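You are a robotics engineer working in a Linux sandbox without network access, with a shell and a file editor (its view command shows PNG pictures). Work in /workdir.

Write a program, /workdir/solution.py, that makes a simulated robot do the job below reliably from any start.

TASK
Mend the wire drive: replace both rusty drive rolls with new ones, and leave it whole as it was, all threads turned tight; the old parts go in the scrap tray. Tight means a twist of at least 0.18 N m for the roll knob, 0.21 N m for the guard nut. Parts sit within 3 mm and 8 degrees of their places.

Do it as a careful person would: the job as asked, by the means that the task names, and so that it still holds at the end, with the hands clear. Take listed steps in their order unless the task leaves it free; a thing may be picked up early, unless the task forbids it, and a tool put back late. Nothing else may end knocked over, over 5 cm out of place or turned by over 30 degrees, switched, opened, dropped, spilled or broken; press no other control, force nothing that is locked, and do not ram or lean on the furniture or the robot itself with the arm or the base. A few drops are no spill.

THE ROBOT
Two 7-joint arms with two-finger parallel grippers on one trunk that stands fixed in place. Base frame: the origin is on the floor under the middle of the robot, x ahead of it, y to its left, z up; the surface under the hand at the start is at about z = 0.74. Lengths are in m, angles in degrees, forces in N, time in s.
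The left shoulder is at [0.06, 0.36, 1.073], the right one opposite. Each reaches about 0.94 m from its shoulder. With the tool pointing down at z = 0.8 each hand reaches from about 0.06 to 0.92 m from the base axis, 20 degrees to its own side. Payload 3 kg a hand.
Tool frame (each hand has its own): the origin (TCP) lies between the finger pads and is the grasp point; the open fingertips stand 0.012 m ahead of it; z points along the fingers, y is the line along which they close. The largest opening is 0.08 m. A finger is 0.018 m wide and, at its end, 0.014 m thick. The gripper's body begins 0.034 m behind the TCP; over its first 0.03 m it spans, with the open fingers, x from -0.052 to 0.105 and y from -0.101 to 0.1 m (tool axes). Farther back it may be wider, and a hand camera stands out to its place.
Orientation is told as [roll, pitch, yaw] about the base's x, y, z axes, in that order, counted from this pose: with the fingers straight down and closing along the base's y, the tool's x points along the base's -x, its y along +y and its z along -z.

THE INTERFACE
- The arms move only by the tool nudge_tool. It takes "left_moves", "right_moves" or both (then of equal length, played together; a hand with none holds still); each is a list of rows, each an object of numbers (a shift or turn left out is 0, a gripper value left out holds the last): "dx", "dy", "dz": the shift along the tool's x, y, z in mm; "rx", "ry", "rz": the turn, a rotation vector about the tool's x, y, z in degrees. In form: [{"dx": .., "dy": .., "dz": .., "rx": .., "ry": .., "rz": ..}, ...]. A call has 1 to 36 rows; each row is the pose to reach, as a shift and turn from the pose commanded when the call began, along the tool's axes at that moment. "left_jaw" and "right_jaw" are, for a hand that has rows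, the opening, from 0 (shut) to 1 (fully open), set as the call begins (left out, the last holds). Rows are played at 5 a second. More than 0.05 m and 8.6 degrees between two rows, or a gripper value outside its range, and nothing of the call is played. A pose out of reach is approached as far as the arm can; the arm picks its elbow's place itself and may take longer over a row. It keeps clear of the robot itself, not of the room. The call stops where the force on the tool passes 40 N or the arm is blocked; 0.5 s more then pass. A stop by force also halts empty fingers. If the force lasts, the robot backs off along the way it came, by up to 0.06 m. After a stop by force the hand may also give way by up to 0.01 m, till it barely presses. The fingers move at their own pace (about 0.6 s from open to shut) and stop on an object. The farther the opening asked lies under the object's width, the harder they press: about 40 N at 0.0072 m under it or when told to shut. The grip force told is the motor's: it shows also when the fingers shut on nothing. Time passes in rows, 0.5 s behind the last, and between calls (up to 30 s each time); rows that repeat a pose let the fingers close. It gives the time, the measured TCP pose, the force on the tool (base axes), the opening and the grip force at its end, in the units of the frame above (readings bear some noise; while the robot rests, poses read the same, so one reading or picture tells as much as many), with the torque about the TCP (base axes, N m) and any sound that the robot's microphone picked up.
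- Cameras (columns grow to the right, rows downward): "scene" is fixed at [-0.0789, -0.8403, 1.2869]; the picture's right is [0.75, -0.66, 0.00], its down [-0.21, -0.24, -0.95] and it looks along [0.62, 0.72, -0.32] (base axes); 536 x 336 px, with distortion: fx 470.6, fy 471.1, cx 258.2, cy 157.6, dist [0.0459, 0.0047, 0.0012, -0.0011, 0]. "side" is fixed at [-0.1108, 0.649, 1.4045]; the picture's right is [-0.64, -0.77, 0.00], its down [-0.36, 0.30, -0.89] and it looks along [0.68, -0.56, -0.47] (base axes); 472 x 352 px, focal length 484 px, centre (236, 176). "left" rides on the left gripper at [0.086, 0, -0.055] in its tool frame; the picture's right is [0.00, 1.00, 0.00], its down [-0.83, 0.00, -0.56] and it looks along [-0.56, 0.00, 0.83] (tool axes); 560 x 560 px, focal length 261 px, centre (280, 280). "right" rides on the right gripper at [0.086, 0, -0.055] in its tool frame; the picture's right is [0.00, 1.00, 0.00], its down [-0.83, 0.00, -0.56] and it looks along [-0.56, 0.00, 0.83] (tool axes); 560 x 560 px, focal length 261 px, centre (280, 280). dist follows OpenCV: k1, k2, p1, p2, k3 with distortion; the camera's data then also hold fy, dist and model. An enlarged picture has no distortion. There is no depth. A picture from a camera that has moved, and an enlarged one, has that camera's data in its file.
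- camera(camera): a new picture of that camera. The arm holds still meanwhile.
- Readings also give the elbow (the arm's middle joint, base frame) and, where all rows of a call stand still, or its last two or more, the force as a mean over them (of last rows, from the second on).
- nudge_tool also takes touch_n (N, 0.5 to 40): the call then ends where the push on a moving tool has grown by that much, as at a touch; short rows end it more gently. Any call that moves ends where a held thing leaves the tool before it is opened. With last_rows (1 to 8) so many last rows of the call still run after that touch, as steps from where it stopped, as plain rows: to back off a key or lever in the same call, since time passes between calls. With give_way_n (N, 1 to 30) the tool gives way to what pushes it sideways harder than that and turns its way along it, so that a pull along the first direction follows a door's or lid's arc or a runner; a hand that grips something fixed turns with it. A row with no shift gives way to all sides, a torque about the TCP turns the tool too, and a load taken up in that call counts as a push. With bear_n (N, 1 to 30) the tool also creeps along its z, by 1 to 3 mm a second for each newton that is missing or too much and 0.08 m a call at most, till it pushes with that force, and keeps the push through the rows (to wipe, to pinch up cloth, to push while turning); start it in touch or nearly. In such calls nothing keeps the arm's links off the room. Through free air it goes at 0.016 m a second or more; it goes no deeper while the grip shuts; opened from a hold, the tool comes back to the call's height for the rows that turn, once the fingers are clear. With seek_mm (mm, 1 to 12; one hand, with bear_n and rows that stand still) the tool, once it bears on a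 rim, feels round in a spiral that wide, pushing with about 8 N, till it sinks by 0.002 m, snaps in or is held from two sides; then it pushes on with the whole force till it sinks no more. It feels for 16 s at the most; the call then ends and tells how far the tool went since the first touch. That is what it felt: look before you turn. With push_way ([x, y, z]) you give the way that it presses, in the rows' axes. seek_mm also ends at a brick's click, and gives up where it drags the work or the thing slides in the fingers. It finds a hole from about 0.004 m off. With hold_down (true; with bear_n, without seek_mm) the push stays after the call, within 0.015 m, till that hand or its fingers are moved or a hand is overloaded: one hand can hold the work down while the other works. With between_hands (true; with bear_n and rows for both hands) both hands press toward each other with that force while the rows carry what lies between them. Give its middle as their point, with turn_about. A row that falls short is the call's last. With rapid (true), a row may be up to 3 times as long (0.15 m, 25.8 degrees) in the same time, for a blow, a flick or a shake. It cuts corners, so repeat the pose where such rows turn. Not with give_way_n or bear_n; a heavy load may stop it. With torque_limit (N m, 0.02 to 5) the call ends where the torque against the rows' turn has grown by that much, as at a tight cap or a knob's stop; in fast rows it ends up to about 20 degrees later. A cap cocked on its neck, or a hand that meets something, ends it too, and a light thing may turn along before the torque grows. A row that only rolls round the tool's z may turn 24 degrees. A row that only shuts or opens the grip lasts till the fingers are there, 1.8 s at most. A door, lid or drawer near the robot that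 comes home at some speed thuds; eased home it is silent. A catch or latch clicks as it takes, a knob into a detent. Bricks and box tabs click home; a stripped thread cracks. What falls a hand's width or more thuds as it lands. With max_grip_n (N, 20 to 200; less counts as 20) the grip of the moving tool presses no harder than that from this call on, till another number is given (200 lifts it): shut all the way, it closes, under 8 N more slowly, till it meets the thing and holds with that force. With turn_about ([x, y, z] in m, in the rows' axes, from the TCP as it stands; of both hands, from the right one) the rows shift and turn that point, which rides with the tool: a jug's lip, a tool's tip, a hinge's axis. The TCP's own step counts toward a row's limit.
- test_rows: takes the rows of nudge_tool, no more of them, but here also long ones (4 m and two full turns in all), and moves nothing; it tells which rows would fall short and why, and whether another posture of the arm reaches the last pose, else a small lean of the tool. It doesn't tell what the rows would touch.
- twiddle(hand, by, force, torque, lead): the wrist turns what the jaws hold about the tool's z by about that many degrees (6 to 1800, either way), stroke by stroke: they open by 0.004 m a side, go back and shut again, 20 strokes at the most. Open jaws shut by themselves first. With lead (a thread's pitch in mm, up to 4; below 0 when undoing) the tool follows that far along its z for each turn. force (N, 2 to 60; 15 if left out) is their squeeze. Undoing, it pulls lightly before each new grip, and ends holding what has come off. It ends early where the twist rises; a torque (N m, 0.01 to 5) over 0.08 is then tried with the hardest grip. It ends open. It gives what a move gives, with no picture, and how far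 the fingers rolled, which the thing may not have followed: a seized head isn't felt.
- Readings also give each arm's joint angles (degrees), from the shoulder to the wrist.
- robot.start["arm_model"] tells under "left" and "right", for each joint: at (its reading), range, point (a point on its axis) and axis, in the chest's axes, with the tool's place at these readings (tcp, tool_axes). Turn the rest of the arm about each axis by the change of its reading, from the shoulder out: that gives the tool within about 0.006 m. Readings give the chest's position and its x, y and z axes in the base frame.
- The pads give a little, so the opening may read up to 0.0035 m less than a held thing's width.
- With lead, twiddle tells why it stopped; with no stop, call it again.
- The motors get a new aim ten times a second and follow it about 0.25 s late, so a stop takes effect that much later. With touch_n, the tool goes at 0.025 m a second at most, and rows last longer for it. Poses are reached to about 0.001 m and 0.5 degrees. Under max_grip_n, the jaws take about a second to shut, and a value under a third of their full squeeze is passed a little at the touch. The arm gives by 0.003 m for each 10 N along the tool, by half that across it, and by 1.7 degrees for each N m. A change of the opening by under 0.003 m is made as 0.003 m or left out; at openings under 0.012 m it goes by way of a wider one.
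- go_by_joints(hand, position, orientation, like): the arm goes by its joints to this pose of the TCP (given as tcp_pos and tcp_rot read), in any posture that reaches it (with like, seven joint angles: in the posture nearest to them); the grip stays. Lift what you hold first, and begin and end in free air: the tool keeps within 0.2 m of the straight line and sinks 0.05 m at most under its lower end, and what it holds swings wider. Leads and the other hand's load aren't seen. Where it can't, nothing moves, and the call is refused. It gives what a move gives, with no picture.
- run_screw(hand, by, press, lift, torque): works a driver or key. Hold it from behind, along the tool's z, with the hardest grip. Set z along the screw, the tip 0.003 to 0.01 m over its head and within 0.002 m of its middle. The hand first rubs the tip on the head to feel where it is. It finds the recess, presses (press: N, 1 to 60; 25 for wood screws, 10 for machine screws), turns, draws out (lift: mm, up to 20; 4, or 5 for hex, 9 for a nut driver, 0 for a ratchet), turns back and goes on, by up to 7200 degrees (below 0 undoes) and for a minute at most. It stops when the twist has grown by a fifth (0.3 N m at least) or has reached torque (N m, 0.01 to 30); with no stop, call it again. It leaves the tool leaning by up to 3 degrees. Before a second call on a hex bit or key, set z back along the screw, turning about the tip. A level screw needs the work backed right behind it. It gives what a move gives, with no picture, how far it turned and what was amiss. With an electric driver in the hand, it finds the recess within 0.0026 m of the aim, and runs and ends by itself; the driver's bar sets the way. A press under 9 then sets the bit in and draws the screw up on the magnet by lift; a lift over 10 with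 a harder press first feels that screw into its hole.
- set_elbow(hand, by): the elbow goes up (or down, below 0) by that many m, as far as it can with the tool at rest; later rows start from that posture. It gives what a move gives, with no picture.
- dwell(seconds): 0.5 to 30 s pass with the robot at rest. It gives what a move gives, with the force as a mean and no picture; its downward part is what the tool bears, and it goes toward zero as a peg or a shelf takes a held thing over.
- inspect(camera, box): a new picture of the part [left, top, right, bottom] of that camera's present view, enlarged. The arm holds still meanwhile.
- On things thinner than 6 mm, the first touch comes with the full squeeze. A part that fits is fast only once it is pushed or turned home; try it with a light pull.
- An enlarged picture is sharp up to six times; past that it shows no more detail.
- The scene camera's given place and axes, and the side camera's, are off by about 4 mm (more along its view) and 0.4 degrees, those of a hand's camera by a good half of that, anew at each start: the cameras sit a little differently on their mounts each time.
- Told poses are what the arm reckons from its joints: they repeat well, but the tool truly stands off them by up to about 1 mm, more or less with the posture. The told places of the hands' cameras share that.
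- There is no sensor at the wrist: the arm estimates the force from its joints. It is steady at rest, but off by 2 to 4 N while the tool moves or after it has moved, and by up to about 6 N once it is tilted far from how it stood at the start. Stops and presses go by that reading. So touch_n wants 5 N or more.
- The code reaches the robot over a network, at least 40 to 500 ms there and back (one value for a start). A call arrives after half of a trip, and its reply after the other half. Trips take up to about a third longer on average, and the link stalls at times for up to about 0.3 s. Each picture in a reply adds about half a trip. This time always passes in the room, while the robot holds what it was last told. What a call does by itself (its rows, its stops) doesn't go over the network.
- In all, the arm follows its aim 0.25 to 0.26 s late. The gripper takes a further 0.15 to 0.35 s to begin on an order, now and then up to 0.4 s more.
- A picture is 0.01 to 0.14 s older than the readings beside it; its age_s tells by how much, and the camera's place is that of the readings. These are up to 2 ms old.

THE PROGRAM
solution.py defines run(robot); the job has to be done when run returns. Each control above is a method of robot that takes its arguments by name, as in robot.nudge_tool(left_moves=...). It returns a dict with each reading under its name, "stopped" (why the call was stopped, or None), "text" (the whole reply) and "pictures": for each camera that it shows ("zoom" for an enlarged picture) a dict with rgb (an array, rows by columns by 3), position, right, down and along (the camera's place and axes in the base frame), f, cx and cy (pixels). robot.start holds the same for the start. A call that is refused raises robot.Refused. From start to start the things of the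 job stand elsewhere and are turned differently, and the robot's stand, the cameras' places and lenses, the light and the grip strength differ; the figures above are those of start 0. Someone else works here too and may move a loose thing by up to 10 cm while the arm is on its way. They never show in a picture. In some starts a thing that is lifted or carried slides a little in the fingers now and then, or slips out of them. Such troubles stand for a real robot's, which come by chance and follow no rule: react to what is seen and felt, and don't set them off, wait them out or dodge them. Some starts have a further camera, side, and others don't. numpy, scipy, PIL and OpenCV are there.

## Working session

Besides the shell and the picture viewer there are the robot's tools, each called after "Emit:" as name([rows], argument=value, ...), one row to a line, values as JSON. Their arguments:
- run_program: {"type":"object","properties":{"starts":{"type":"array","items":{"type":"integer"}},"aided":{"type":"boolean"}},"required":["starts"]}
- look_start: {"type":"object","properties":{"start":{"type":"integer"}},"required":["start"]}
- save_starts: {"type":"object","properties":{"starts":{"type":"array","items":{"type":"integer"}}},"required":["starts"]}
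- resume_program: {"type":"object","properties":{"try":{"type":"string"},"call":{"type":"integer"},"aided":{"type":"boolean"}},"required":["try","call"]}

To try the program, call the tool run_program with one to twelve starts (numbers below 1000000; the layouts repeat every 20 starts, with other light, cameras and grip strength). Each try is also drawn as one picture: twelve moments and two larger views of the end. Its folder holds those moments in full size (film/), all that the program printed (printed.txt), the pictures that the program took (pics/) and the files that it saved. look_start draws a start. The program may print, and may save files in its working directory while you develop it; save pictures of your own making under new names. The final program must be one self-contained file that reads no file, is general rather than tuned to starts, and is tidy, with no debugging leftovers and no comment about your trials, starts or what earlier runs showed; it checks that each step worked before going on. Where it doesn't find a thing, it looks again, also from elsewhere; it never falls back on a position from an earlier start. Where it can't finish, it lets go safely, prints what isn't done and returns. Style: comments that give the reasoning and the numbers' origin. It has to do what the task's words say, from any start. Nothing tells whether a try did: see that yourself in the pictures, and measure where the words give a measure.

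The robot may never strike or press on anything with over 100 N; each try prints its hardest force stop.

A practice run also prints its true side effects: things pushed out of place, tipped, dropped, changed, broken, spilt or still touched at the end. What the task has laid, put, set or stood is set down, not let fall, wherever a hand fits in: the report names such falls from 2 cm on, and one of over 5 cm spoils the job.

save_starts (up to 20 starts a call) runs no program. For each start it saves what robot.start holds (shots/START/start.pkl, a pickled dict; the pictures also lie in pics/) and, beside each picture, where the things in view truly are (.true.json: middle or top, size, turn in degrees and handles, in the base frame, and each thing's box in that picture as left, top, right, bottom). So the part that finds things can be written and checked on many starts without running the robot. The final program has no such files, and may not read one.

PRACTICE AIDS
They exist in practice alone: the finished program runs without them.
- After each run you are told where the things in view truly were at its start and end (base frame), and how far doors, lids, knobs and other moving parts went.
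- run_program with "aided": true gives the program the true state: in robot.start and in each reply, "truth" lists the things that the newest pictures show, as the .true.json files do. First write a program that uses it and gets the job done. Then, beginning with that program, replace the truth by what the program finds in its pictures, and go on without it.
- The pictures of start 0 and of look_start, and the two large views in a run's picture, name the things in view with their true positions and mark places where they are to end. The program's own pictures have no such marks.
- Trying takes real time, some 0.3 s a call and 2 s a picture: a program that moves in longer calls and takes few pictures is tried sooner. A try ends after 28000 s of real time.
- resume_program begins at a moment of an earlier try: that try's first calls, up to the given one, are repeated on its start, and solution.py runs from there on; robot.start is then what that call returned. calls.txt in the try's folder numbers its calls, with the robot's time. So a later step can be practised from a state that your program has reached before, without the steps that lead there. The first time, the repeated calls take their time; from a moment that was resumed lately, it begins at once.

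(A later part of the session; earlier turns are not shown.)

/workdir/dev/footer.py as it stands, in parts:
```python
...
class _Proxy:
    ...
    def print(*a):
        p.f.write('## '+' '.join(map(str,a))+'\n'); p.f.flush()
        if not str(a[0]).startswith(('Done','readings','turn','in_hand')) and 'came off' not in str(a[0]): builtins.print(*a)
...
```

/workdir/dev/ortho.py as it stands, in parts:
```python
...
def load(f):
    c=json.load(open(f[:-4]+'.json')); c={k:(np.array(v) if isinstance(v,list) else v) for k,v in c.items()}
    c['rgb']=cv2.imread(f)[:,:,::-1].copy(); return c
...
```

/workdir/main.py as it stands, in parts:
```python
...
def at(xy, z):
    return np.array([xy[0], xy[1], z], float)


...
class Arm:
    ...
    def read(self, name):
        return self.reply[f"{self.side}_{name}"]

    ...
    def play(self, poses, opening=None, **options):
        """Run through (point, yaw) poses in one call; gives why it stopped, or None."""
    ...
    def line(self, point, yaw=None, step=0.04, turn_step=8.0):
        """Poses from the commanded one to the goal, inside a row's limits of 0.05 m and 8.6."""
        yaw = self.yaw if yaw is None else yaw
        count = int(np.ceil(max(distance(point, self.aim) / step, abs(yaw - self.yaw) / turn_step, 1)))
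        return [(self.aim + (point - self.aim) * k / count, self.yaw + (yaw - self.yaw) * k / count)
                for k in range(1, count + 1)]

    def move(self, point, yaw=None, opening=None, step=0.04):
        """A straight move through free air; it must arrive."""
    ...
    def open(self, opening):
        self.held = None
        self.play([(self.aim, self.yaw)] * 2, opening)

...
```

```bash
cd /workdir && sed -n 830,1300p main.py; cat dev/footer.py
```

```text
                return
            self.ground.paint_centred(self.ground.tops, xy, yaw, kind.length, kind.width, BENCH + GUARD.height)
        raise Unfinished(f"the {kind.name} could not be set down")

    def persist(self, part, step):
        """Run a step that carries a part, and again whenever the part falls or isn't got home."""
        for _ in range(2 * TRIES):
            try:
                if step():
                    return
                if self.active.held:
                    self.set_aside(self.active)     # a fresh grip puts it straight again
            except Dropped:
                arm = self.active
                print(f"The {part.kind.name} slipped out of the {arm.side} hand; looking for it.")
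                arm.held = None
                part.xy, part.loose = arm.position[:2], True
                arm.move(at(arm.aim, max(arm.aim[2], TRAVEL)), opening=FULL_OPENING)
                self.search(part)
        raise Unfinished(f"the {part.kind.name} could not be put in its place")

    def park(self, arm):
        """Set the held part aside; if it falls on the bench on the way, it may lie there."""
        part = arm.held

        def step():
            if part.loose and part.foot != BENCH:
                self.pick_up(arm, part)
            if arm.held:
                self.set_aside(arm)
            return True
        self.persist(part, step)

    # ------------------------------------------------------------ threads

    def stroke_ends(self, stud):
        """Yaws at which an undoing stroke begins and ends. On a knob the fingers would
        meet the post beyond 60 degrees from across the drive; the nut stands free."""
        sweep = 60 if stud.fastener.kind is KNOB else 80
        middle = self.cross_yaw(stud.arm)
        return max(middle - sweep, stud.arm.yaws[0]), min(middle + sweep, stud.arm.yaws[1])

    def swing_back(self, stud, z, yaw):
        """Open by 4 mm a side and roll back for a new grip (a rolling row may turn 24)."""
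        arm, point = stud.arm, at(stud.xy, z)
        arm.held = None
        wait = [(point, arm.yaw)] * 2
        count = int(np.ceil(abs(yaw - arm.yaw) / 21))
        roll = [(point, arm.yaw + (yaw - arm.yaw) * k / count) for k in range(1, count + 1)]
        if arm.play(wait + roll, stud.fastener.kind.width + 0.008):
            raise Unfinished(f"the fingers met something at the {stud.name}")
        arm.trim(0.4)

    def lifts_off(self, arm, z):
        """Pull 5 mm above z. On its thread the part stays and the arm gives, with about 15 N."""
        arm.play([(at(arm.aim, z + 0.005), arm.yaw)] * 2)
        return arm.position[2] > z + 0.003

    def unscrew(self, stud):
        """Turn the nut or knob off its stud and lift it away."""
        arm, part = stud.arm, stud.fastener
        kind = part.kind
        begin, end = self.stroke_ends(stud)
        lead = kind.pitch * (end - begin) / 360
        z = part.top + kind.grip
        if not self.close_on(arm, part, begin, kind.width + 0.010):
            raise Unfinished(f"the {kind.name} on the {stud.name} could not be gripped")
        stud.xy, stud.turns = part.xy, 0.0
        # Twice the thread's length leaves room for slipping pads.
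        while stud.turns < 2 * THREAD_TURNS:
            first = None
            if stud.turns < 0.8:
                arm.shut()
                first = arm.position[:2], arm.measured_yaw
            # The stroke ends in a light pull, which lifts the part once it is free.
            poses = arm.line(at(stud.xy, z + lead + 0.003), end, turn_step=21)
            arm.play([(arm.aim, arm.yaw)] * 2 + poses, 0.0, max_grip_n=GRIP)
            if not arm.grips(kind):
                raise Unfinished(f"the {kind.name} on the {stud.name} is no longer in the fingers")
            stud.turns += (end - begin) / 360
            z += lead
            if arm.position[2] > z + 0.0015 and self.lifts_off(arm, z + 0.002):
                break
            if first:
                # The gripped part pulls the hand onto its axis along the closing line;
                # two such lines cross on the axis, in the arm's own reckoning.
                ways = np.array([unit(first[1] + 90), unit(arm.measured_yaw + 90)])
                if abs(np.linalg.det(ways)) > 0.5:
                    stud.xy = np.linalg.solve(ways, [ways[0] @ first[0], ways[1] @ arm.position[:2]])
            self.swing_back(stud, z, begin)
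        else:
            raise Unfinished(f"the {kind.name} does not come off the {stud.name}")
        arm.held, self.gripped_turn = part, 0.0
        print(f"The {kind.name} came off the {stud.name} after {stud.turns:.1f} turns.")

    def thread_on(self, stud):
        """Set the held nut or knob on its stud and run it down; tells whether it is home."""
        arm, part = stud.arm, stud.fastener
        kind = part.kind
        end, begin = self.stroke_ends(stud)
        lead = kind.pitch * (begin - end) / 360
        seated = stud.seat + kind.height + kind.grip
        z = seated + THREAD_TURNS * kind.pitch
        if not self.slide_on(arm, stud.xy, begin, z):
            return False
        z = arm.position[2]
        arm.play(arm.line(at(stud.xy, z - lead - 0.001), end, turn_step=15))
        z -= lead
        if self.lifts_off(arm, z):
            arm.move(at(arm.aim, TRAVEL), step=0.02)
            return False
        turns = (begin - end) / 360
        while turns < 2 * THREAD_TURNS:
            self.swing_back(stud, z, begin)
            z = max(z - lead, seated)
            # Near the seat go slowly: a stop comes 0.25 s late, and there the twist grows by
            # 0.015 N m a degree. Limits under 0.3 N m would trip on the reading's noise.
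            near = turns + (begin - end) / 360 > THREAD_TURNS - 0.2
            poses = arm.line(at(stud.xy, z - 0.0005), end, turn_step=8 if near else 21)
            stopped = arm.play([(arm.aim, arm.yaw)] * 2 + poses, 0.0, max_grip_n=GRIP,
                               torque_limit=0.3 if near else 0.45)
            turns += (begin - arm.measured_yaw) / 360
            if (stopped or turns > THREAD_TURNS + 0.2) and self.tighten(stud, z):
                break
        else:
            raise Unfinished(f"the {kind.name} on the {stud.name} does not get tight")
        part.xy, part.foot, part.loose = stud.xy, stud.seat, False
        print(f"turns {turns:.2f}")
        if turns < THREAD_TURNS - 1:
            print(f"The {kind.name} binds after only {turns:.1f} turns; starting it again.")
            part.foot = z - kind.grip - kind.height
            self.unscrew(stud)
            return False
        arm.move(at(arm.aim, part.top + 0.03))
        return True

    def tighten(self, stud, z):
        """Turn on in small steps till the measured twist is enough; False if it isn't."""
        arm, kind = stud.arm, stud.fastener.kind
        end, begin = self.stroke_ends(stud)
        point = at(stud.xy, z)
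        self.swing_back(stud, z, begin)
        # The reading's offset depends on the way the joints last turned: take it turning on.
        arm.play(arm.line(point, begin - 6))
        rest = arm.read("wrist_torque")[2]
        arm.shut()
        # One reading scatters by 0.08 N m, so the twist is the mean of four, and the aim
        # lies 0.2 N m over the task's figure. If the pads slip first, half that margin will do.
        readings, twist = [], 0.0
        while arm.yaw - 3 > end and twist < kind.tight + 0.2:
            arm.play([(point, arm.yaw - 3)])
            readings.append(arm.read("wrist_torque")[2] - rest)
            twist = max(twist, sum(readings[-4:]) / 4)
            if len(readings) == 6 and twist < 0.08:     # it still runs free
                break
        arm.open(kind.width + 0.008)
        print("readings", np.round(readings, 2))
        if twist < kind.tight + 0.1:
            return False
        print(f"The {kind.name} on the {stud.name} is tight: {twist:.2f} N m.")
        return True

    # ------------------------------------------------------------ fitting

    def slide_on(self, arm, xy, yaw, z):
        """Lower the held part over a stud till the TCP is at z; tells whether it got there."""
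        # The stud's tip stands at most 23 mm over the foot of a part that is in its place.
        reach_in = 0.003 if arm.held.kind.pitch else 0.023 if arm.held.kind is NEW_ROLL else 0.015
        arm.travel(xy, z + reach_in + 0.012, yaw)
        # If two fresh grips look no better, the light is the likelier cause: go on by feel.
        if not self.sits_straight(arm) and arm.held.fresh_grips < 2:
            print(f"The {arm.held.kind.name} does not look straight in the fingers; taking a fresh grip.")
            arm.held.fresh_grips += 1
            return False
        if arm.held.kind is NEW_ROLL:       # the shafts' flats are square to the drive
            print("turn", round(yaw, 1), round(nearest_turn(self.along - self.gripped_turn, 90, yaw), 1))
            yaw = nearest_turn(self.along - self.gripped_turn, 90, yaw)
        above = at(xy, z + reach_in + 0.003)
        arm.move(above, yaw, step=0.005)
        arm.settle(above)
        arm.lower(z - 0.005)
        if arm.position[2] > z + 0.0018:        # it stands on the rim: feel for the hole
            arm.play([(arm.aim, arm.yaw)] * 2, bear_n=8, seek_mm=3)
            if arm.position[2] > z + 0.0018:
                arm.lower(z - 0.005)
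        if abs(arm.position[2] - z) < 0.0025:
            return True
        arm.move(at(arm.aim, z + reach_in + 0.012), step=0.005)
        return False

    def fit_part(self, arm, part, stud, yaw, foot):
        """Put the held roll or guard over a stud and let go of it."""
        kind = part.kind
        if not self.slide_on(arm, stud.xy, yaw, foot + kind.height + kind.grip):
            return False
        arm.open(kind.width + (0.020 if kind is GUARD else 0.008))
        part.xy, part.foot, part.loose = stud.xy, foot, False
        arm.move(at(arm.aim, part.top + 0.03), step=0.02)
        return True

    def lift_off(self, arm, part, stud):
        """Draw a roll or the guard straight up off its stud."""
        part.xy = stud.xy
        self.use(arm)
        for _ in range(TRIES):
            if self.close_on(arm, part, self.cross_yaw(arm), min(FULL_OPENING, part.kind.width + 0.012)):
                arm.held, self.gripped_turn = part, 0.0
                return
        raise Unfinished(f"the {part.kind.name} on the {stud.name} could not be gripped")

    def view_tray(self, arm):
        """Update the tray's place from above it; gives the middles of the rolls in it."""
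        for height in (0.03, 0.03, 0.15, 0.15):
            expected = self.tray
            arm.travel(arm.within_reach(expected, EASY_REACH), TRAVEL + height, self.cross_yaw(arm))
            picture = arm.look()
            trays = spot_trays(picture, expected, 0.3)
            if trays:
                self.tray, self.tray_direction = min(trays, key=lambda tray: distance(tray[0], expected))
                if distance(self.tray, expected) < 0.02:
                    return [xy for xy in spot_parts(picture, OLD_ROLL, self.tray, 0.1, TRAY_FLOOR, None)
                            if self.support(xy) == TRAY_FLOOR]
        raise Unfinished("the scrap tray is not to be found")

    def scrap(self, roll):
        """Lay a rusty roll in the tray, beside any that is there; tells whether it lies there."""
        arm = self.active
        if arm.held and arm.stretch(self.tray) > EASY_REACH and arm is not self.nearest_arm(self.tray):
            self.set_aside(arm, self.nearest_arm(self.tray))
        if not arm.held:
            if roll.foot == TRAY_FLOOR:
                return True
            arm = self.arm_for(roll.xy, self.tray)
            self.pick_up(arm, roll)
        there = self.view_tray(arm)
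        tops = self.tops(roll)
        for xy in there:
            self.ground.paint_centred(tops, xy, 0, OLD_ROLL.width, OLD_ROLL.width, TRAY_FLOOR + OLD_ROLL.height)
        room = self.ground.clearance(tops, TRAY_FLOOR + OLD_ROLL.height + OLD_ROLL.grip,
                                     hand_boxes(OLD_ROLL.width + 0.010))
        # The floor is 126 mm long: two rolls fit 25 mm to each side of its middle.
        places = [self.tray + side * 0.025 * unit(self.tray_direction) for side in (1, -1)]
        yaws = np.arange(nearest_turn(self.tray_direction, 10, arm.yaws[0] + 5), arm.yaws[1], 10)

        def merit(choice):
            xy, yaw = choice
            gap = min([distance(xy, other) for other in there], default=1.0)
            return (10 * min(gap, 0.044) + min(room(xy, yaw), 0.008) - 1e-5 * abs(yaw - arm.yaw)
                    - 0.01 * arm.stretch(xy) - (arm.stretch(xy) > REACH))
        xy, yaw = max(((xy, yaw) for xy in places for yaw in yaws), key=merit)
        if arm.stretch(xy) > REACH or not self.set_down(arm, xy, yaw, TRAY_FLOOR):
            return False
        if len(self.view_tray(arm)) > len(there):
            return True
        self.search(roll)
        return False

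    # ------------------------------------------------------------ the steps

    def take_off_fastener(self, stud):
        for _ in range(TRIES):
            if self.measure(stud.arm, stud.fastener, self.cross_yaw(stud.arm)):
                self.unscrew(stud)
                self.park(stud.arm)
                return
        raise Unfinished(f"the {stud.fastener.kind.name} on the {stud.name} was not seen")

    def take_off_guard(self):
        self.lift_off(self.post.arm, self.guard, self.post)
        self.park(self.post.arm)

    def scrap_roll(self, shaft, roll):
        arm = self.arm_for(shaft.xy, self.tray)
        self.lift_off(arm if arm.stretch(shaft.xy) < REACH else shaft.arm, roll, shaft)
        self.persist(roll, lambda: self.scrap(roll))
        roll.loose = False

    def fit_roll(self, shaft):
        # The nearest roll, unless the other one spares passing a roll from arm to arm.
        def passes(roll, shaft):
            return int(self.arm_for(roll.xy, shaft.xy).stretch(roll.xy) > REACH)

        def cost(roll):
            others = [(r, s) for r in self.new_rolls if r.loose and r is not roll
                      for s in self.shafts if s is not shaft]
            return passes(roll, shaft) + sum(passes(*other) for other in others) + distance(roll.xy, shaft.xy)
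        roll = min((roll for roll in self.new_rolls if roll.loose), key=cost)

        def step():
            arm = self.arm_for(roll.xy, shaft.xy)
            self.pick_up(arm, roll)
            yaw = nearest_turn(self.along - self.gripped_turn, 90, self.cross_yaw(arm))
            return self.fit_part(arm, roll, shaft, yaw, ROLL_SEAT)
        self.persist(roll, step)

    def fit_guard(self):
        arm = self.post.arm

        def step():
            self.pick_up(arm, self.guard)
            if not self.fit_part(arm, self.guard, self.post, self.cross_yaw(arm), DECK):
                return False
            self.guard.direction = self.along
            return True
        self.persist(self.guard, step)

    def fit_fastener(self, stud):
        def step():
            self.pick_up(stud.arm, stud.fastener)
            return self.thread_on(stud)
        self.persist(stud.fastener, step)

    def steps(self):
        """(what, how) in order: the leaflet backward, then forward."""
        steps = [("take off the guard nut", lambda: self.take_off_fastener(self.post)),
                 ("take off the guard", self.take_off_guard)]
        for i, name in enumerate(("left", "right")):
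            steps.append((f"take off the {name} knob", lambda i=i: self.take_off_fastener(self.shafts[i])))
            steps.append((f"scrap the {name} rusty roll",
                          lambda i=i: self.scrap_roll(self.shafts[i], self.old_rolls[i])))
        for i, name in ((1, "right"), (0, "left")):
            steps.append((f"fit the {name} new roll", lambda i=i: self.fit_roll(self.shafts[i])))
        for i, name in enumerate(("left", "right")):
            steps.append((f"screw on the {name} knob", lambda i=i: self.fit_fastener(self.shafts[i])))
        return [("find the parts", self.survey), *steps, ("put back the guard", self.fit_guard),
                ("screw on the guard nut", lambda: self.fit_fastener(self.post))]

    def stand_clear(self):
        """Set down whatever is still held and take both hands away."""
        for arm in self.arms:
            try:
                if arm.held:
                    self.set_aside(arm)
            except (Unfinished, Dropped, self.robot.Refused) as trouble:
                print(f"The {arm.side} hand could not set its part down: {trouble}")
            try:
                if arm.read("grasp_force") > 5:
                    arm.open(arm.read("opening") + 0.008)
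                arm.held = None
                self.rest(arm)
            except (Unfinished, self.robot.Refused) as trouble:
                print(f"The {arm.side} hand could not draw back: {trouble}")


def run(robot):
    job = Job(robot)
    steps = job.steps()
    try:
        while steps:
            steps[0][1]()
            print("Done:", steps.pop(0)[0])
    except (Unfinished, robot.Refused) as trouble:
        print(f"Stopped: {trouble}.")
        print("Not done:", "; ".join(what for what, _ in steps))
    job.stand_clear()


# ---- development only
_run=run
class _Proxy:
    def __init__(s,robot):
        s._r=robot; s.start=robot.start; s.Refused=robot.Refused; s.n=0; s.f=open('log.txt','w'); s.t={}
    def __getattr__(s,name):
        fn=getattr(s._r,name)
        def call(**k):
            import inspect as I
            r=fn(**k); s.n+=1
            h='left' if ('left_moves' in k or k.get('camera')=='left') else 'right' if ('right_moves' in k or k.get('camera')=='right') else s.h
            s.h=h
            who='/'.join(f.function for f in I.stack()[1:5][::-1] if f.function not in('play','<lambda>'))
            o={a:(round(b,3) if isinstance(b,float) else b) for a,b in k.items() if 'moves' not in a and a not in('camera','max_grip_n','seconds')}
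            ex=[l for l in r['text'].split('\n') if not any(l.startswith(w) for w in ['left','right','chest','clock','stopped']) and 'times;' not in l]
            tr=''
            cur={}
            for t in r.get('truth',[]):
                if 'centre' in t and any(w in t['name'] for w in ['roll','guard','scrap']):
                    key=(t['name'],tuple(t['centre']),t['yaw'],t['tilt']); cur[key]=1
                    if key not in s.t: tr+=' <%s %s y%.0f t%s>'%(t['name'].replace(' drive','').replace(' ','_'),','.join('%.0f'%(1000*v) for v in t['centre']),t['yaw'],t['tilt'])
            s.t.update(cur)
            if 'clock' not in r:
                s.f.write('%d %s %s %s%s\n'%(s.n,h[0].upper(),who,name,tr)); s.f.flush(); return r
            s.f.write('%d %.0fs %s %s %s p%s r%s F%s Tz%.2f o%.1f/%.0f %s %s%s\n'%(s.n,r['clock'],h[0].upper(),who,o or '',','.join('%.1f'%(1000*v) for v in r[h+'_tcp_pos']),','.join('%.1f'%v for v in r[h+'_tcp_rot']),','.join('%.0f'%v for v in r[h+'_wrist_force']),r[h+'_wrist_torque'][2],1000*r[h+'_opening'],r[h+'_grasp_force'],('STOP['+r['stopped'][:400].replace('the commanded pose','cp').replace('the force on the tool changed by as much as was asked; cp now lies on the row\'s line, as far along as the tool got','touch')+']') if r['stopped'] else '',ex or '',tr)); s.f.flush()
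            return r
        return call
def run(robot):
    global print
    import builtins,time
    p=_Proxy(robot); t0=time.time()
    def print(*a):
        p.f.write('## '+' '.join(map(str,a))+'\n'); p.f.flush()
        if not str(a[0]).startswith(('Done','readings','turn','in_hand')) and 'came off' not in str(a[0]): builtins.print(*a)
    oc=Job.calibrate
    def cal(s,arm,part,yaw):
        r=oc(s,arm,part,yaw); p.f.write('## calib %s %s %s %s\n'%(arm.side,r,arm.camera_shift,part.xy)); return r
    Job.calibrate=cal
    om=Job.measure
    def me(s,arm,part,yaw):
        r=om(s,arm,part,yaw); p.f.write('## measure %s %s %s dir %.1f\n'%(part.kind.name,r,np.round(part.xy*1000,1),part.direction)); return r
    Job.measure=me
    ou=Job.unscrew
    def un(s,stud):
        r=ou(s,stud); p.f.write('## felt axis %s along %.2f\n'%(np.round(stud.xy*1000,1),s.along)); return r
    Job.unscrew=un
    try: _run(p)
    finally:
        Job.calibrate=oc; Job.measure=om; Job.unscrew=ou
        builtins.print('real',round(time.time()-t0))
```

```bash
cd /workdir && ls runs | tail -30; for r in runs/*; do if grep -q "left the tool" $r/log.txt 2>/dev/null; then echo "== $r"; grep -n -B4 -A4 "left the tool" $r/log.txt | cut -c1-260 | sed 's/stopped//' ; fi; done | head -150
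```

```text
002_start0
003_start0
004_start0
005_start0
006_start0
007_start0
008_start0
009_start0
010_start0
011_start0
012_start15
013_start0
014_start0
015_start0
016_start0
016_start20
017_start0
017_start15
017_start4
017_start9
018_start1
018_start12
018_start16
018_start18
018_start2
018_start3
018_start6
018_start7
== runs/014_start0
138-## The roll knob came off the left shaft after 6.3 turns.
139-## felt axis [716.1  33.8] along 90.30
140-128 251s R set_down/travel/move  p716.2,34.2,899.5 r0.3,-0.1,150.8 F0,1,1 Tz0.09 o25.6/40   <roll_knob 716,34,891 y33 t0>
141-129 255s R set_down/travel/move  p609.8,79.9,899.7 r-0.3,0.2,0.9 F-1,-1,1 Tz-0.13 o25.3/40   <roll_knob 610,80,892 y-101 t0>
142:130 257s R set_down/travel/move  p609.7,79.7,770.7 r-0.1,0.2,0.5 F-0,-0,2 Tz-0.07 o0.0/31 STOP[ in row 4 (right hand): the held thing left the tool; cp is now the measured one]  <roll_knob 608,76,748 y-102 t0>
143-## The roll knob slipped out of the right hand; looking for it.
144-131 258s R park/persist/move {'right_jaw': 1.0} p609.7,79.5,899.8 r-0.1,0.1,0.5 F0,0,2 Tz-0.09 o80.0/0  
145-132 259s R use/rest/move  p609.1,79.5,949.5 r-0.1,0.1,0.5 F1,1,1 Tz-0.28 o80.0/0  
146-133 263s R use/rest/move  p449.6,-450.8,1070.1 r0.4,-0.1,0.2 F-1,2,2 Tz-0.11 o80.0/0  
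== runs/015_start0
694-644 R pick_up/ih/in_hand/look inspect
695-## in_hand [ 2.94 -0.35]
696-645 1019s R step/pick_up/move  p599.5,-1.2,790.0 r-0.1,0.1,10.1 F-1,1,2 Tz-0.20 o32.3/40   <guard_nut 600,-1,784 y155 t1>
697-646 1020s R slide_on/travel/move  p599.7,-1.4,899.6 r-0.2,0.2,10.2 F-2,0,-0 Tz-0.12 o32.3/40   <guard_nut 601,-1,893 y155 t1>
698:647 1022s R slide_on/travel/move  p631.5,-1.8,899.4 r0.0,0.5,53.1 F-1,-0,3 Tz0.01 o22.4/0 STOP[ in row 6 (right hand): the held thing left the tool; cp is now the measured one] ['heard: thud'] <guard_nut 622,-1,752 y167 t0>
699-## The guard nut slipped out of the right hand; looking for it.
700-648 1023s R fit_fastener/persist/move {'right_jaw': 1.0} p631.5,-1.7,899.9 r-0.1,-0.1,53.0 F-0,-0,0 Tz-0.14 o80.0/0   <guard_nut 622,-1,750 y167 t0>
701-649 1025s R search/travel/move {'right_jaw': 1.0} p631.0,-1.5,1009.8 r-0.3,0.0,-0.1 F1,1,0 Tz-0.09 o80.0/0  
702-650 R fit_fastener/persist/search/look camera
--
762-701 R pick_up/ih/in_hand/look inspect
763-## in_hand [ 0.78 -0.32]
764-702 1100s R step/pick_up/move  p600.5,-0.6,790.1 r0.1,0.0,10.0 F0,0,1 Tz-0.24 o32.3/40   <guard_nut 601,0,783 y156 t0>
765-703 1101s R slide_on/travel/move  p600.3,-0.6,899.3 r0.1,0.1,10.0 F2,0,1 Tz0.04 o32.3/40   <guard_nut 601,0,892 y157 t0>
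766:704 1103s R slide_on/travel/move  p641.3,-2.1,899.4 r0.0,0.0,66.8 F-1,1,3 Tz-0.01 o21.1/0 STOP[ in row 8 (right hand): the held thing left the tool; cp is now the measured one] ['heard: thud'] <guard_nut 634,-3,752 y178 t0>
767-## The guard nut slipped out of the right hand; looking for it.
768-705 1104s R fit_fastener/persist/move {'right_jaw': 1.0} p641.2,-2.1,899.7 r0.0,0.0,66.7 F-1,-0,4 Tz-0.19 o80.0/0   <guard_nut 634,-3,750 y178 t0>
769-706 1107s R search/travel/move {'right_jaw': 1.0} p641.2,-2.4,1009.9 r0.1,-0.1,0.0 F0,-0,2 Tz-0.03 o80.0/0  
770-707 R fit_fastener/persist/search/look camera
== runs/018_start12
490-446 911s L pick_up/close_on/move  p571.0,-159.6,804.3 r0.0,0.0,-89.9 F-0,1,1 Tz0.10 o70.6/0  
491-447 915s L pick_up/close_on/lower {'touch_n': 10} p571.2,-159.7,776.0 r0.0,0.0,-89.9 F-0,1,1 Tz0.10 o70.6/0  
492-448 916s L pick_up/close_on/shut {'left_jaw': 0.0} p571.2,-159.6,775.9 r0.0,0.0,-89.4 F-0,1,2 Tz0.14 o54.9/40   <roll_guard 571,-160,762 y-90 t0>
493-449 918s L step/pick_up/move  p571.4,-159.8,813.3 r0.0,0.0,-89.4 F-1,0,-2 Tz-0.04 o54.9/40   <roll_guard 571,-160,800 y-90 t0>
494:450 919s L slide_on/travel/move  p571.2,-160.0,900.5 r0.2,-0.1,-89.9 F-2,0,-0 Tz-0.03 o43.4/0 STOP[ in row 4 (left hand): the held thing left the tool; cp is now the measured one]  <roll_guard 463,-176,765 y-82 t175>
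495-## The guard slipped out of the left hand; looking for it.
496-451 920s L fit_guard/persist/move {'left_jaw': 1.0} p571.0,-159.7,900.0 r0.0,0.1,-89.9 F-1,1,0 Tz0.09 o80.1/0   <roll_guard 464,-176,762 y-81 t180>
497-452 924s L search/travel/move {'left_jaw': 1.0} p571.5,-159.8,990.3 r-0.1,-0.2,0.2 F-1,3,-1 Tz-0.18 o80.1/0  
498-453 L fit_guard/persist/search/look camera
== runs/018_start16
238-219 446s R pick_up/close_on/move  p637.1,59.1,800.4 r-0.2,0.3,-18.9 F0,-1,-0 Tz-0.04 o56.2/0  
239-220 450s R pick_up/close_on/lower {'touch_n': 10} p636.7,59.9,755.3 r-0.1,-0.1,-18.9 F1,-1,1 Tz0.04 o56.2/0  
240-221 452s R pick_up/close_on/shut {'right_jaw': 0.0} p636.7,59.8,755.3 r-0.1,-0.1,-18.9 F1,-1,1 Tz0.04 o39.2/41  
241-222 453s R step/pick_up/move  p636.7,59.5,783.6 r-0.1,-0.1,-18.9 F1,-1,-3 Tz-0.03 o39.2/41   <new_roll 638,59,775 y71 t0>
242:223 454s R slide_on/travel/move  p636.5,59.9,900.3 r0.0,-0.3,-18.9 F1,-0,0 Tz-0.13 o0.0/22 STOP[ in row 4 (right hand): the held thing left the tool; cp is now the measured one]  <new_roll 647,83,747 y71 t0>
243-## The new roll slipped out of the right hand; looking for it.
244-224 456s R fit_roll/persist/move {'right_jaw': 1.0} p636.6,59.8,900.5 r-0.1,-0.1,-18.9 F0,-0,-0 Tz-0.09 o79.6/0  
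245-225 457s R search/travel/move {'right_jaw': 1.0} p636.5,60.1,990.0 r0.3,0.0,0.1 F1,0,-1 Tz0.02 o79.6/0  
246-226 R fit_roll/persist/search/look camera
== runs/018_start2
70-63 127s R close_on/travel/move {'right_jaw': 0.838} p666.0,-5.1,883.8 r0.1,0.0,89.7 F1,0,-0 Tz0.06 o67.3/0  
71-64 128s R lift_off/close_on/move  p666.0,-5.2,854.4 r0.1,0.1,89.7 F2,-0,-1 Tz0.02 o67.3/0  
72-65 132s R lift_off/close_on/lower {'touch_n': 10} p666.1,-5.2,826.0 r0.1,0.0,89.7 F1,1,-1 Tz0.04 o67.3/0  
73-66 134s R lift_off/close_on/shut {'right_jaw': 0.0} p666.2,-5.0,826.0 r-0.2,-0.3,89.7 F1,1,-1 Tz0.09 o54.9/43  
74:67 135s R set_down/travel/move  p665.7,-6.0,899.8 r-0.2,-0.1,89.8 F0,1,-2 Tz-0.01 o0.0/0 STOP[ in row 3 (right hand): the held thing left the tool; cp is now the measured one]  <roll_guard 714,-11,833 y-94 t170>
75-## The guard slipped out of the right hand; looking for it.
76-68 137s R park/persist/move {'right_jaw': 1.0} p665.6,-6.4,900.1 r-0.1,0.0,89.8 F2,1,-1 Tz0.02 o79.6/0   <roll_guard 707,-10,830 y-90 t153>
77-69 140s R search/travel/move {'right_jaw': 1.0} p665.8,-5.8,989.9 r0.2,0.2,-0.3 F2,0,-3 Tz0.01 o79.6/0  
78-70 R park/persist/search/look camera <roll_knob 666,34,818 y-90 t0> <roll_knob 666,-44,818 y-90 t0>
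== runs/018_start3
153-140 332s R close_on/travel/move {'right_jaw': 0.65} p665.3,35.3,909.3 r0.2,0.3,90.0 F0,-0,1 Tz0.06 o51.9/0  
154-141 334s R lift_off/close_on/move  p665.3,34.5,829.6 r-0.2,-0.1,89.9 F-0,-1,0 Tz0.00 o51.9/0  
155-142 337s R lift_off/close_on/lower {'touch_n': 10} p665.3,35.2,810.7 r0.2,-0.1,89.6 F-1,1,1 Tz0.00 o51.9/0  
156-143 339s R lift_off/close_on/shut {'right_jaw': 0.0} p665.6,35.1,810.8 r0.0,-0.1,89.6 F0,1,2 Tz-0.02 o39.1/43  
157:144 341s R view_tray/travel/move  p666.2,35.4,900.2 r0.0,-0.1,89.5 F-1,-0,2 Tz0.00 o29.2/0 STOP[ in row 4 (right hand): the held thing left the tool; cp is now the measured one] 
158-## The rusty roll slipped out of the right hand; looking for it.
159-145 342s R scrap_roll/persist/move {'right_jaw': 1.0} p666.3,35.4,900.0 r0.0,-0.1,89.5 F0,0,2 Tz0.02 o80.0/0  
160-146 346s R search/travel/move {'right_jaw': 1.0} p665.8,35.1,990.3 r0.0,0.0,-0.1 F0,0,-0 Tz0.01 o80.0/0  
161-147 R scrap_roll/persist/search/look camera
```

```bash
cd /workdir && cat dev/x_twist.py | head -30; cat > dev/x_fall.py <<'EOF'

def run(robot):
    side='left'
    arm=Arm(robot,side)
    p=arm.aim.copy()
    arm.play([(p,arm.yaw)]*4, 0.055-0.003)
    print('grip',arm.read('opening'),arm.read('grasp_force'))
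    arm.move(at(p,0.814),step=0.02)
    arm.play(arm.line(at(p,0.9))+[(at(p,0.9),arm.yaw)])
    print('grip',arm.read('opening'),arm.read('grasp_force'),arm.reply['stopped'])
    arm.play([(arm.aim,arm.yaw)]*4)
    print('grip',arm.read('opening'),arm.read('grasp_force'),arm.reply['stopped'])
EOF
cat main.py dev/x_fall.py dev/footer.py > solution.py; cat runs/018_start12/calls.txt | sed -n 444,452p
```

```text
def crank(job,stud,grip,total,step=3,limit=2.5):
    arm,part=stud.arm,stud.fastener
    end,begin=job.stroke_ends(stud)
    job.close_on(arm,part,begin,part.kind.width+.01)
    p=at(part.xy,part.top+part.kind.grip)
    arm.open(part.kind.width+.008)
    arm.play(arm.line(p,begin-6)); rest=arm.twist(2)
    arm.play([(arm.aim,arm.yaw)]*2,0.0,max_grip_n=grip)
    out=[]
    for k in range(int(total/step)):
        arm.play([(p,arm.yaw-step)]); t=arm.read('wrist_torque')[2]-rest
        out.append('%.2f'%t)
        if 'heard' in arm.reply['text']: out.append('HEARD'); break
        if t>limit: break
    out.append('dwell %.2f'%(arm.twist(3)-rest))
    print(part.kind.name,grip,'force',arm.read('grasp_force'),' '.join(out))
    arm.open(part.kind.width+.008); arm.move(at(arm.aim,part.top+.03))
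def run(robot):
    job=Job(robot); job.survey()
    if abs(robot.start['left_tcp_pos'][0]-.5202)<.0005:
        stud=job.post
    else:
        job.take_off_fastener(job.post); job.take_off_guard(); stud=job.shafts[0]
    job.measure(stud.arm,stud.fastener,job.cross_yaw(stud.arm))
    crank(job,stud,40,90); crank(job,stud,200,100); crank(job,stud,200,100)
444 908.1 s nudge_tool
445 909.7 s nudge_tool
446 911.1 s nudge_tool
447 914.9 s nudge_tool
448 916.5 s nudge_tool
449 917.9 s nudge_tool
450 919.1 s nudge_tool
451 920.3 s nudge_tool
452 923.7 s nudge_tool
```

Emit:
resume_program(try="018_start12", call=447, aided=true)

```text
start 12: the program ran to its end; ended at 921 s after 4 calls; force stops 0; side effects: none; picture: runs/019_start12/film.png
truly, at the start (base frame, m): new drive roll middle [0.586, -0.019, 0.747], turned -77.0 degrees; new drive roll middle [0.565, 0.148, 0.747], turned -77.0 degrees; roll guard middle [0.766, -0.005, 0.812], turned -90.0 degrees; guard nut middle [0.766, -0.005, 0.844], turned -90.0 degrees; rusty drive roll middle [0.766, 0.034, 0.803], turned -90.0 degrees; rusty drive roll middle [0.766, -0.044, 0.803], turned -90.0 degrees; scrap tray top [0.746, -0.23, 0.744], turned -90.0 degrees; star knob middle [0.696, -0.363, 0.753], turned -90.0 degrees; stop pin middle [0.688, -0.436, 0.775], turned -90.0 degrees; scrap tray middle [0.746, -0.23, 0.755], turned -90.0 degrees; stop pin middle [0.688, -0.494, 0.775], turned -90.0 degrees; stop pin middle [0.75, -0.436, 0.775], turned -90.0 degrees; star knob middle [0.786, -0.363, 0.753], turned -90.0 degrees
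truly, at the end (base frame, m): new drive roll middle [0.767, -0.044, 0.803], turned -90.0 degrees; new drive roll middle [0.766, 0.034, 0.803], turned -89.0 degrees; roll guard middle [0.641, -0.16, 0.762], turned -86.0 degrees; roll knob middle [0.766, 0.034, 0.818], turned 2.0 degrees; roll knob middle [0.766, -0.044, 0.818], turned -11.0 degrees; guard nut middle [0.693, -0.074, 0.75], turned -5.0 degrees; rusty drive roll middle [0.721, -0.23, 0.751], turned -151.0 degrees; rusty drive roll middle [0.772, -0.229, 0.751], turned -151.0 degrees; scrap tray top [0.746, -0.23, 0.744], turned -90.0 degrees; scrap tray middle [0.746, -0.23, 0.755], turned -90.0 degrees; star knob middle [0.696, -0.363, 0.753], turned -90.0 degrees; stop pin middle [0.688, -0.436, 0.775], turned -90.0 degrees; star knob middle [0.786, -0.363, 0.753], turned -90.0 degrees; stop pin middle [0.75, -0.436, 0.775], turned -90.0 degrees; stop pin middle [0.688, -0.494, 0.775], turned -90.0 degrees; stop pin middle [0.812, -0.436, 0.775], turned -90.0 degrees
grip 0.0549 20.5
grip 0.0524 0.0 stopped in row 3 (left hand): the held thing left the tool; the commanded pose is now the measured one
grip 0.0524 0.0 None
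real 4
```

```bash
cd /workdir && cat runs/019_start12/log.txt | cut -c1-330
```

```text
1 917s L <module>/run/run {'left_jaw': 0.65} p570.9,-159.4,775.8 r0.0,0.0,-89.4 F-0,0,1 Tz0.13 o54.9/20   <new_roll 767,-44,803 y-90 t0> <new_roll 766,34,803 y-89 t0> <roll_guard 571,-160,762 y-90 t0> <guard_nut 661,-80,750 y-2 t0> <rusty_roll 721,-230,751 y-151 t0> <rusty_roll 772,-229,751 y-151 t0> <scrap_tray 746,-230,755 y-9
## grip 0.0549 20.5
2 918s L run/run/move  p571.3,-160.0,814.1 r0.0,0.0,-89.4 F-1,1,-1 Tz-0.03 o54.9/20   <roll_guard 571,-160,800 y-90 t0>
3 920s L <module>/run/run  p570.9,-159.0,895.0 r0.2,-0.1,-90.0 F-1,2,1 Tz0.22 o52.4/0 STOP[stopped in row 3 (left hand): the held thing left the tool; cp is now the measured one]  <roll_guard 641,-160,765 y-86 t173> <guard_nut 693,-74,750 y-5 t0>
## grip 0.0524 0.0 stopped in row 3 (left hand): the held thing left the tool; the commanded pose is now the measured one
4 921s L <module>/run/run  p570.9,-159.0,895.0 r0.2,-0.1,-90.0 F-1,1,1 Tz0.24 o52.4/0   <roll_guard 641,-160,762 y-86 t180>
## grip 0.0524 0.0 None
```

```bash
cd /workdir && sed -i 's/0.055-0.003)/0.055-0.0005)/' dev/x_fall.py && cat main.py dev/x_fall.py dev/footer.py > solution.py
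```

```text
(no output)
```

Emit:
resume_program(try="018_start12", call=447, aided=true)

```text
start 12: the program ran to its end; ended at 921 s after 4 calls; force stops 0; side effects: wd guard is still touched; picture: runs/020_start12/film.png
truly, at the start (base frame, m): new drive roll middle [0.586, -0.019, 0.747], turned -77.0 degrees; new drive roll middle [0.565, 0.148, 0.747], turned -77.0 degrees; roll guard middle [0.766, -0.005, 0.812], turned -90.0 degrees; guard nut middle [0.766, -0.005, 0.844], turned -90.0 degrees; rusty drive roll middle [0.766, 0.034, 0.803], turned -90.0 degrees; rusty drive roll middle [0.766, -0.044, 0.803], turned -90.0 degrees; scrap tray top [0.746, -0.23, 0.744], turned -90.0 degrees; star knob middle [0.696, -0.363, 0.753], turned -90.0 degrees; stop pin middle [0.688, -0.436, 0.775], turned -90.0 degrees; scrap tray middle [0.746, -0.23, 0.755], turned -90.0 degrees; stop pin middle [0.688, -0.494, 0.775], turned -90.0 degrees; stop pin middle [0.75, -0.436, 0.775], turned -90.0 degrees; star knob middle [0.786, -0.363, 0.753], turned -90.0 degrees
truly, at the end (base frame, m): new drive roll middle [0.767, -0.044, 0.803], turned -90.0 degrees; new drive roll middle [0.766, 0.034, 0.803], turned -89.0 degrees; roll guard middle [0.571, -0.16, 0.886], turned -90.0 degrees; roll knob middle [0.766, 0.034, 0.818], turned 2.0 degrees; roll knob middle [0.766, -0.044, 0.818], turned -11.0 degrees; guard nut middle [0.661, -0.08, 0.75], turned -2.0 degrees; rusty drive roll middle [0.721, -0.23, 0.751], turned -151.0 degrees; rusty drive roll middle [0.772, -0.229, 0.751], turned -151.0 degrees; scrap tray top [0.746, -0.23, 0.744], turned -90.0 degrees; scrap tray middle [0.746, -0.23, 0.755], turned -90.0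 degrees; star knob middle [0.696, -0.363, 0.753], turned -90.0 degrees; stop pin middle [0.688, -0.436, 0.775], turned -90.0 degrees; star knob middle [0.786, -0.363, 0.753], turned -90.0 degrees; stop pin middle [0.75, -0.436, 0.775], turned -90.0 degrees; stop pin middle [0.688, -0.494, 0.775], turned -90.0 degrees; stop pin middle [0.812, -0.436, 0.775], turned -90.0 degrees
grip 0.0549 40.4
grip 0.0549 39.9 None
grip 0.0549 40.0 None
real 5
```

```bash
cd /workdir && cat runs/020_start12/log.txt | cut -c1-330
```

```text
1 917s L <module>/run/run {'left_jaw': 0.681} p570.9,-159.4,775.8 r0.0,0.0,-89.4 F-1,1,1 Tz0.13 o54.9/40   <new_roll 767,-44,803 y-90 t0> <new_roll 766,34,803 y-89 t0> <roll_guard 571,-160,762 y-90 t0> <roll_knob 766,34,818 y2 t0> <roll_knob 766,-44,818 y-11 t0> <guard_nut 661,-80,750 y-2 t0> <rusty_roll 721,-230,751 y-151 t0> <
## grip 0.0549 40.4
2 918s L run/run/move  p571.3,-160.0,814.0 r0.0,0.0,-89.4 F-1,1,-1 Tz-0.03 o54.9/40   <roll_guard 571,-160,800 y-90 t0>
3 920s L <module>/run/run  p570.8,-159.6,899.7 r0.0,0.0,-89.9 F-1,2,0 Tz0.26 o54.9/40   <roll_guard 571,-160,886 y-90 t0>
## grip 0.0549 39.9 None
4 921s L <module>/run/run  p570.9,-159.3,899.9 r0.0,0.0,-89.9 F-1,1,0 Tz0.25 o54.9/40  
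## grip 0.0549 40.0 None
```

```bash
cd /workdir && cat dev/picof.py dev/mont.py dev/lg.sh; sed -n 495,520p runs/018_start12/log.txt | cut -c1-200; ls runs/018_start12/pics | wc -l; python3 -c "
import json,glob
f=sorted(glob.glob('shots/0/pics/*side*.true.json'))[0]
for t in json.load(open(f)) if isinstance(json.load(open(f)),list) else json.load(open(f)).values(): print(t)
" | cut -c1-300 | head -30
```

```text
import sys,glob,re,os
def pics(run):
    """call number -> picture path"""
    d=glob.glob('runs/'+run)[0]
    calls=[int(l.split()[0]) for l in open(d+'/calls.txt') if l.split()[-1] in('camera','inspect')]
    fs=sorted((f for f in glob.glob(d+'/pics/*.png') if not os.path.basename(f).startswith('000_')),key=lambda f:int(os.path.basename(f).split('_')[0]))
    return dict(zip(calls,fs))
if __name__=='__main__':
    p=pics(sys.argv[1]); print(' '.join(p[int(n)] for n in sys.argv[2:]))
import sys
from PIL import Image, ImageDraw
out=sys.argv[1]; cols=int(sys.argv[2]); sz=int(sys.argv[3]); fs=sys.argv[4:]
rows=(len(fs)+cols-1)//cols
W=Image.new('RGB',(cols*sz,rows*sz))
for i,f in enumerate(fs):
    im=Image.open(f).convert('RGB'); k=sz/max(im.size); im=im.resize((int(im.width*k),int(im.height*k)),Image.LANCZOS)
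    ImageDraw.Draw(im).text((3,3),f[-32:],fill=(255,0,255))
    W.paste(im,((i%cols)*sz,(i//cols)*sz))
W.save(out)
#!/bin/bash
# usage: lg.sh run from to  (call numbers) ; drops plain strokes
awk -v a=${2:-0} -v b=${3:-99999} '{ if ($1 ~ /^[0-9]+$/) n=$1; if (n>=a && n<=b) print }' runs/$1*/log.txt | grep -v -E "swing_back|un/unscrew \{" | sed -e "s/'//g" -e 's/left_jaw: /j/; s/right_jaw: /j/; s/stopped in row/row/; s/ (left hand)//; s/ (right hand)//' | cut -c1-${W:-200}
## The guard slipped out of the left hand; looking for it.
451 920s L fit_guard/persist/move {'left_jaw': 1.0} p571.0,-159.7,900.0 r0.0,0.1,-89.9 F-1,1,0 Tz0.09 o80.1/0   <roll_guard 464,-176,762 y-81 t180>
452 924s L search/travel/move {'left_jaw': 1.0} p571.5,-159.8,990.3 r-0.1,-0.2,0.2 F-1,3,-1 Tz-0.18 o80.1/0  
453 L fit_guard/persist/search/look camera
454 928s L sight/travel/move {'left_jaw': 1.0} p466.5,-173.3,899.9 r-0.1,0.2,-90.0 F-0,1,1 Tz-0.01 o80.1/0  
455 929s L sight/travel/move {'left_jaw': 1.0} p465.6,-172.7,884.4 r-0.1,0.2,-89.9 F-2,0,1 Tz0.10 o80.1/0  
456 L me/measure/sight/look inspect
## measure guard False [ 466.2 -173.4] dir -89.8
457 930s L search/travel/move  p466.3,-173.2,900.3 r0.2,-0.1,-89.4 F0,0,0 Tz-0.01 o80.1/0  
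458 934s L search/travel/move {'left_jaw': 1.0} p471.7,-59.7,989.8 r0.0,0.3,-0.1 F-0,-2,0 Tz-0.17 o80.1/0  
459 L fit_guard/persist/search/look camera
460 938s L sight/travel/move {'left_jaw': 1.0} p465.3,-174.0,899.6 r-0.1,0.1,-89.8 F-1,2,2 Tz-0.09 o80.1/0  
461 939s L sight/travel/move {'left_jaw': 1.0} p465.7,-173.6,884.7 r0.2,-0.2,-89.7 F-0,1,2 Tz0.00 o80.1/0  
462 L me/measure/sight/look inspect
## measure guard False [ 465.4 -173.3] dir -89.8
463 940s L search/travel/move  p465.2,-173.3,899.3 r0.1,-0.2,-89.7 F-0,-1,1 Tz-0.11 o80.1/0  
464 944s L search/travel/move {'left_jaw': 1.0} p471.1,-260.1,990.2 r0.1,0.3,-0.1 F-1,2,1 Tz-0.05 o80.1/0  
465 L fit_guard/persist/search/look camera
466 947s L sight/travel/move {'left_jaw': 1.0} p465.7,-173.4,899.8 r0.2,0.0,-89.7 F0,1,2 Tz0.15 o80.1/0  
467 948s L sight/travel/move {'left_jaw': 1.0} p465.5,-173.5,884.7 r0.2,0.0,-89.6 F-2,-0,2 Tz0.17 o80.1/0  
468 L me/measure/sight/look inspect
## measure guard False [ 465.6 -173.4] dir -89.8
469 950s L search/travel/move  p465.9,-173.2,899.4 r-0.3,0.1,-90.0 F-2,0,-0 Tz0.03 o80.1/0  
470 954s L search/travel/move {'left_jaw': 1.0} p500.3,-0.2,990.0 r-0.2,0.2,-0.1 F-1,-0,1 Tz-0.05 o80.1/0  
471 L fit_guard/persist/search/look camera
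472 957s L sight/travel/move {'left_jaw': 1.0} p466.0,-173.6,899.4 r-0.1,0.2,-89.7 F-1,1,0 Tz0.10 o80.1/0  
94
0.0
[{'name': 'new drive roll', 'centre': [0.665, 0.159, 0.747], 'size': [0.04, 0.04, 0.014], 'yaw': -159.0, 'tilt': 0, 'foot_top_z': [0.74, 0.754], 'box': [177, 240, 195, 255]}, {'name': 'new drive roll', 'centre': [0.504, 0.092, 0.747], 'size': [0.04, 0.04, 0.014], 'yaw': 149.0, 'tilt': 0, 'foot_top_z
```

```bash
cd /workdir && python3 dev/mont.py v/m.png 2 600 $(python3 dev/picof.py 018_start12 453 456) $(python3 dev/picof.py 018_start2 70) $(python3 dev/picof.py 018_start12 459); grep -n "sits_straight/look" runs/018_start12/log.txt | cut -c1-100; grep -n "measure/sight/look" runs/018_start12/log.txt | cut -c1-120 | head -40
```

```text
273:252 R slide_on/sits_straight/look_at_held/look inspect
296:271 L slide_on/sits_straight/look_at_held/look inspect
318:289 L slide_on/sits_straight/look_at_held/look inspect <roll_knob 765,35,839 y36 t0>
390:355 R slide_on/sits_straight/look_at_held/look inspect
18:17 L me/measure/sight/look inspect
23:20 L me/measure/sight/look inspect
83:75 L me/measure/sight/look inspect <roll_knob 766,34,818 y-90 t0> <roll_knob 766,-44,818 y-90 t0>
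155:143 R me/measure/sight/look inspect
186:171 R me/measure/sight/look inspect
262:242 R me/measure/sight/look inspect
285:261 L me/measure/sight/look inspect
307:279 L me/measure/sight/look inspect
379:345 R me/measure/sight/look inspect
486:443 L me/measure/sight/look inspect
501:456 L me/measure/sight/look inspect
508:462 L me/measure/sight/look inspect
515:468 L me/measure/sight/look inspect
522:474 L me/measure/sight/look inspect
535:486 L me/measure/sight/look inspect
```

View /workdir/v/m.png

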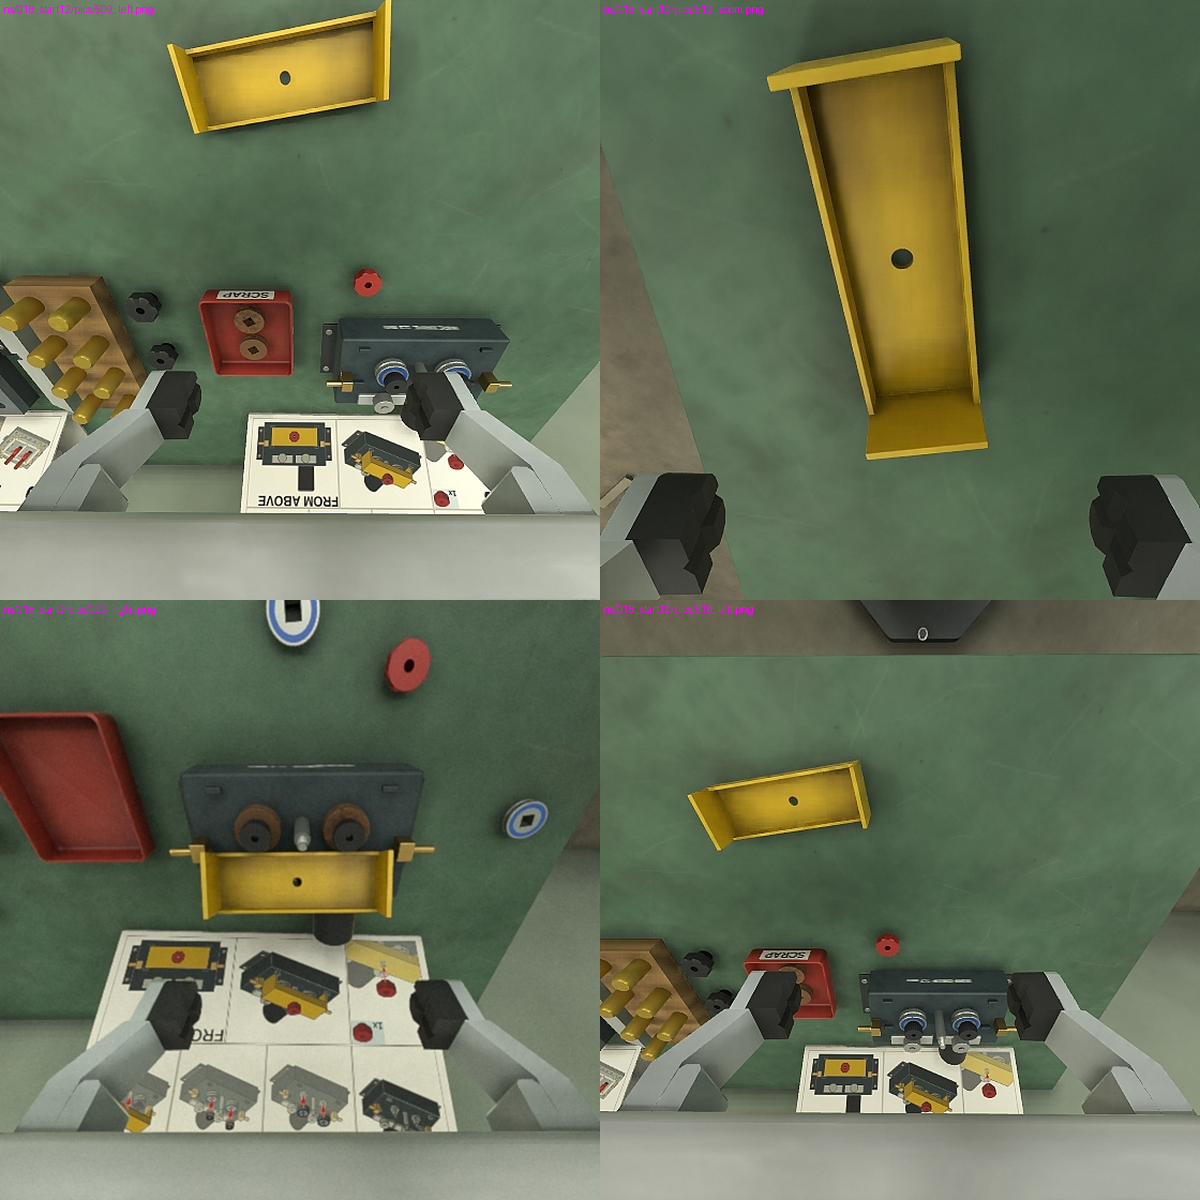

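```bash
cd /workdir && python3 dev/mont.py v/m.png 3 400 $(python3 dev/picof.py 018_start12 252 289 75 279 242) $(python3 dev/picof.py 018_start1 $(grep "sits_straight/look" runs/018_start1/log.txt | tail -1 | cut -d' ' -f1))
```

```text
(no output)
```

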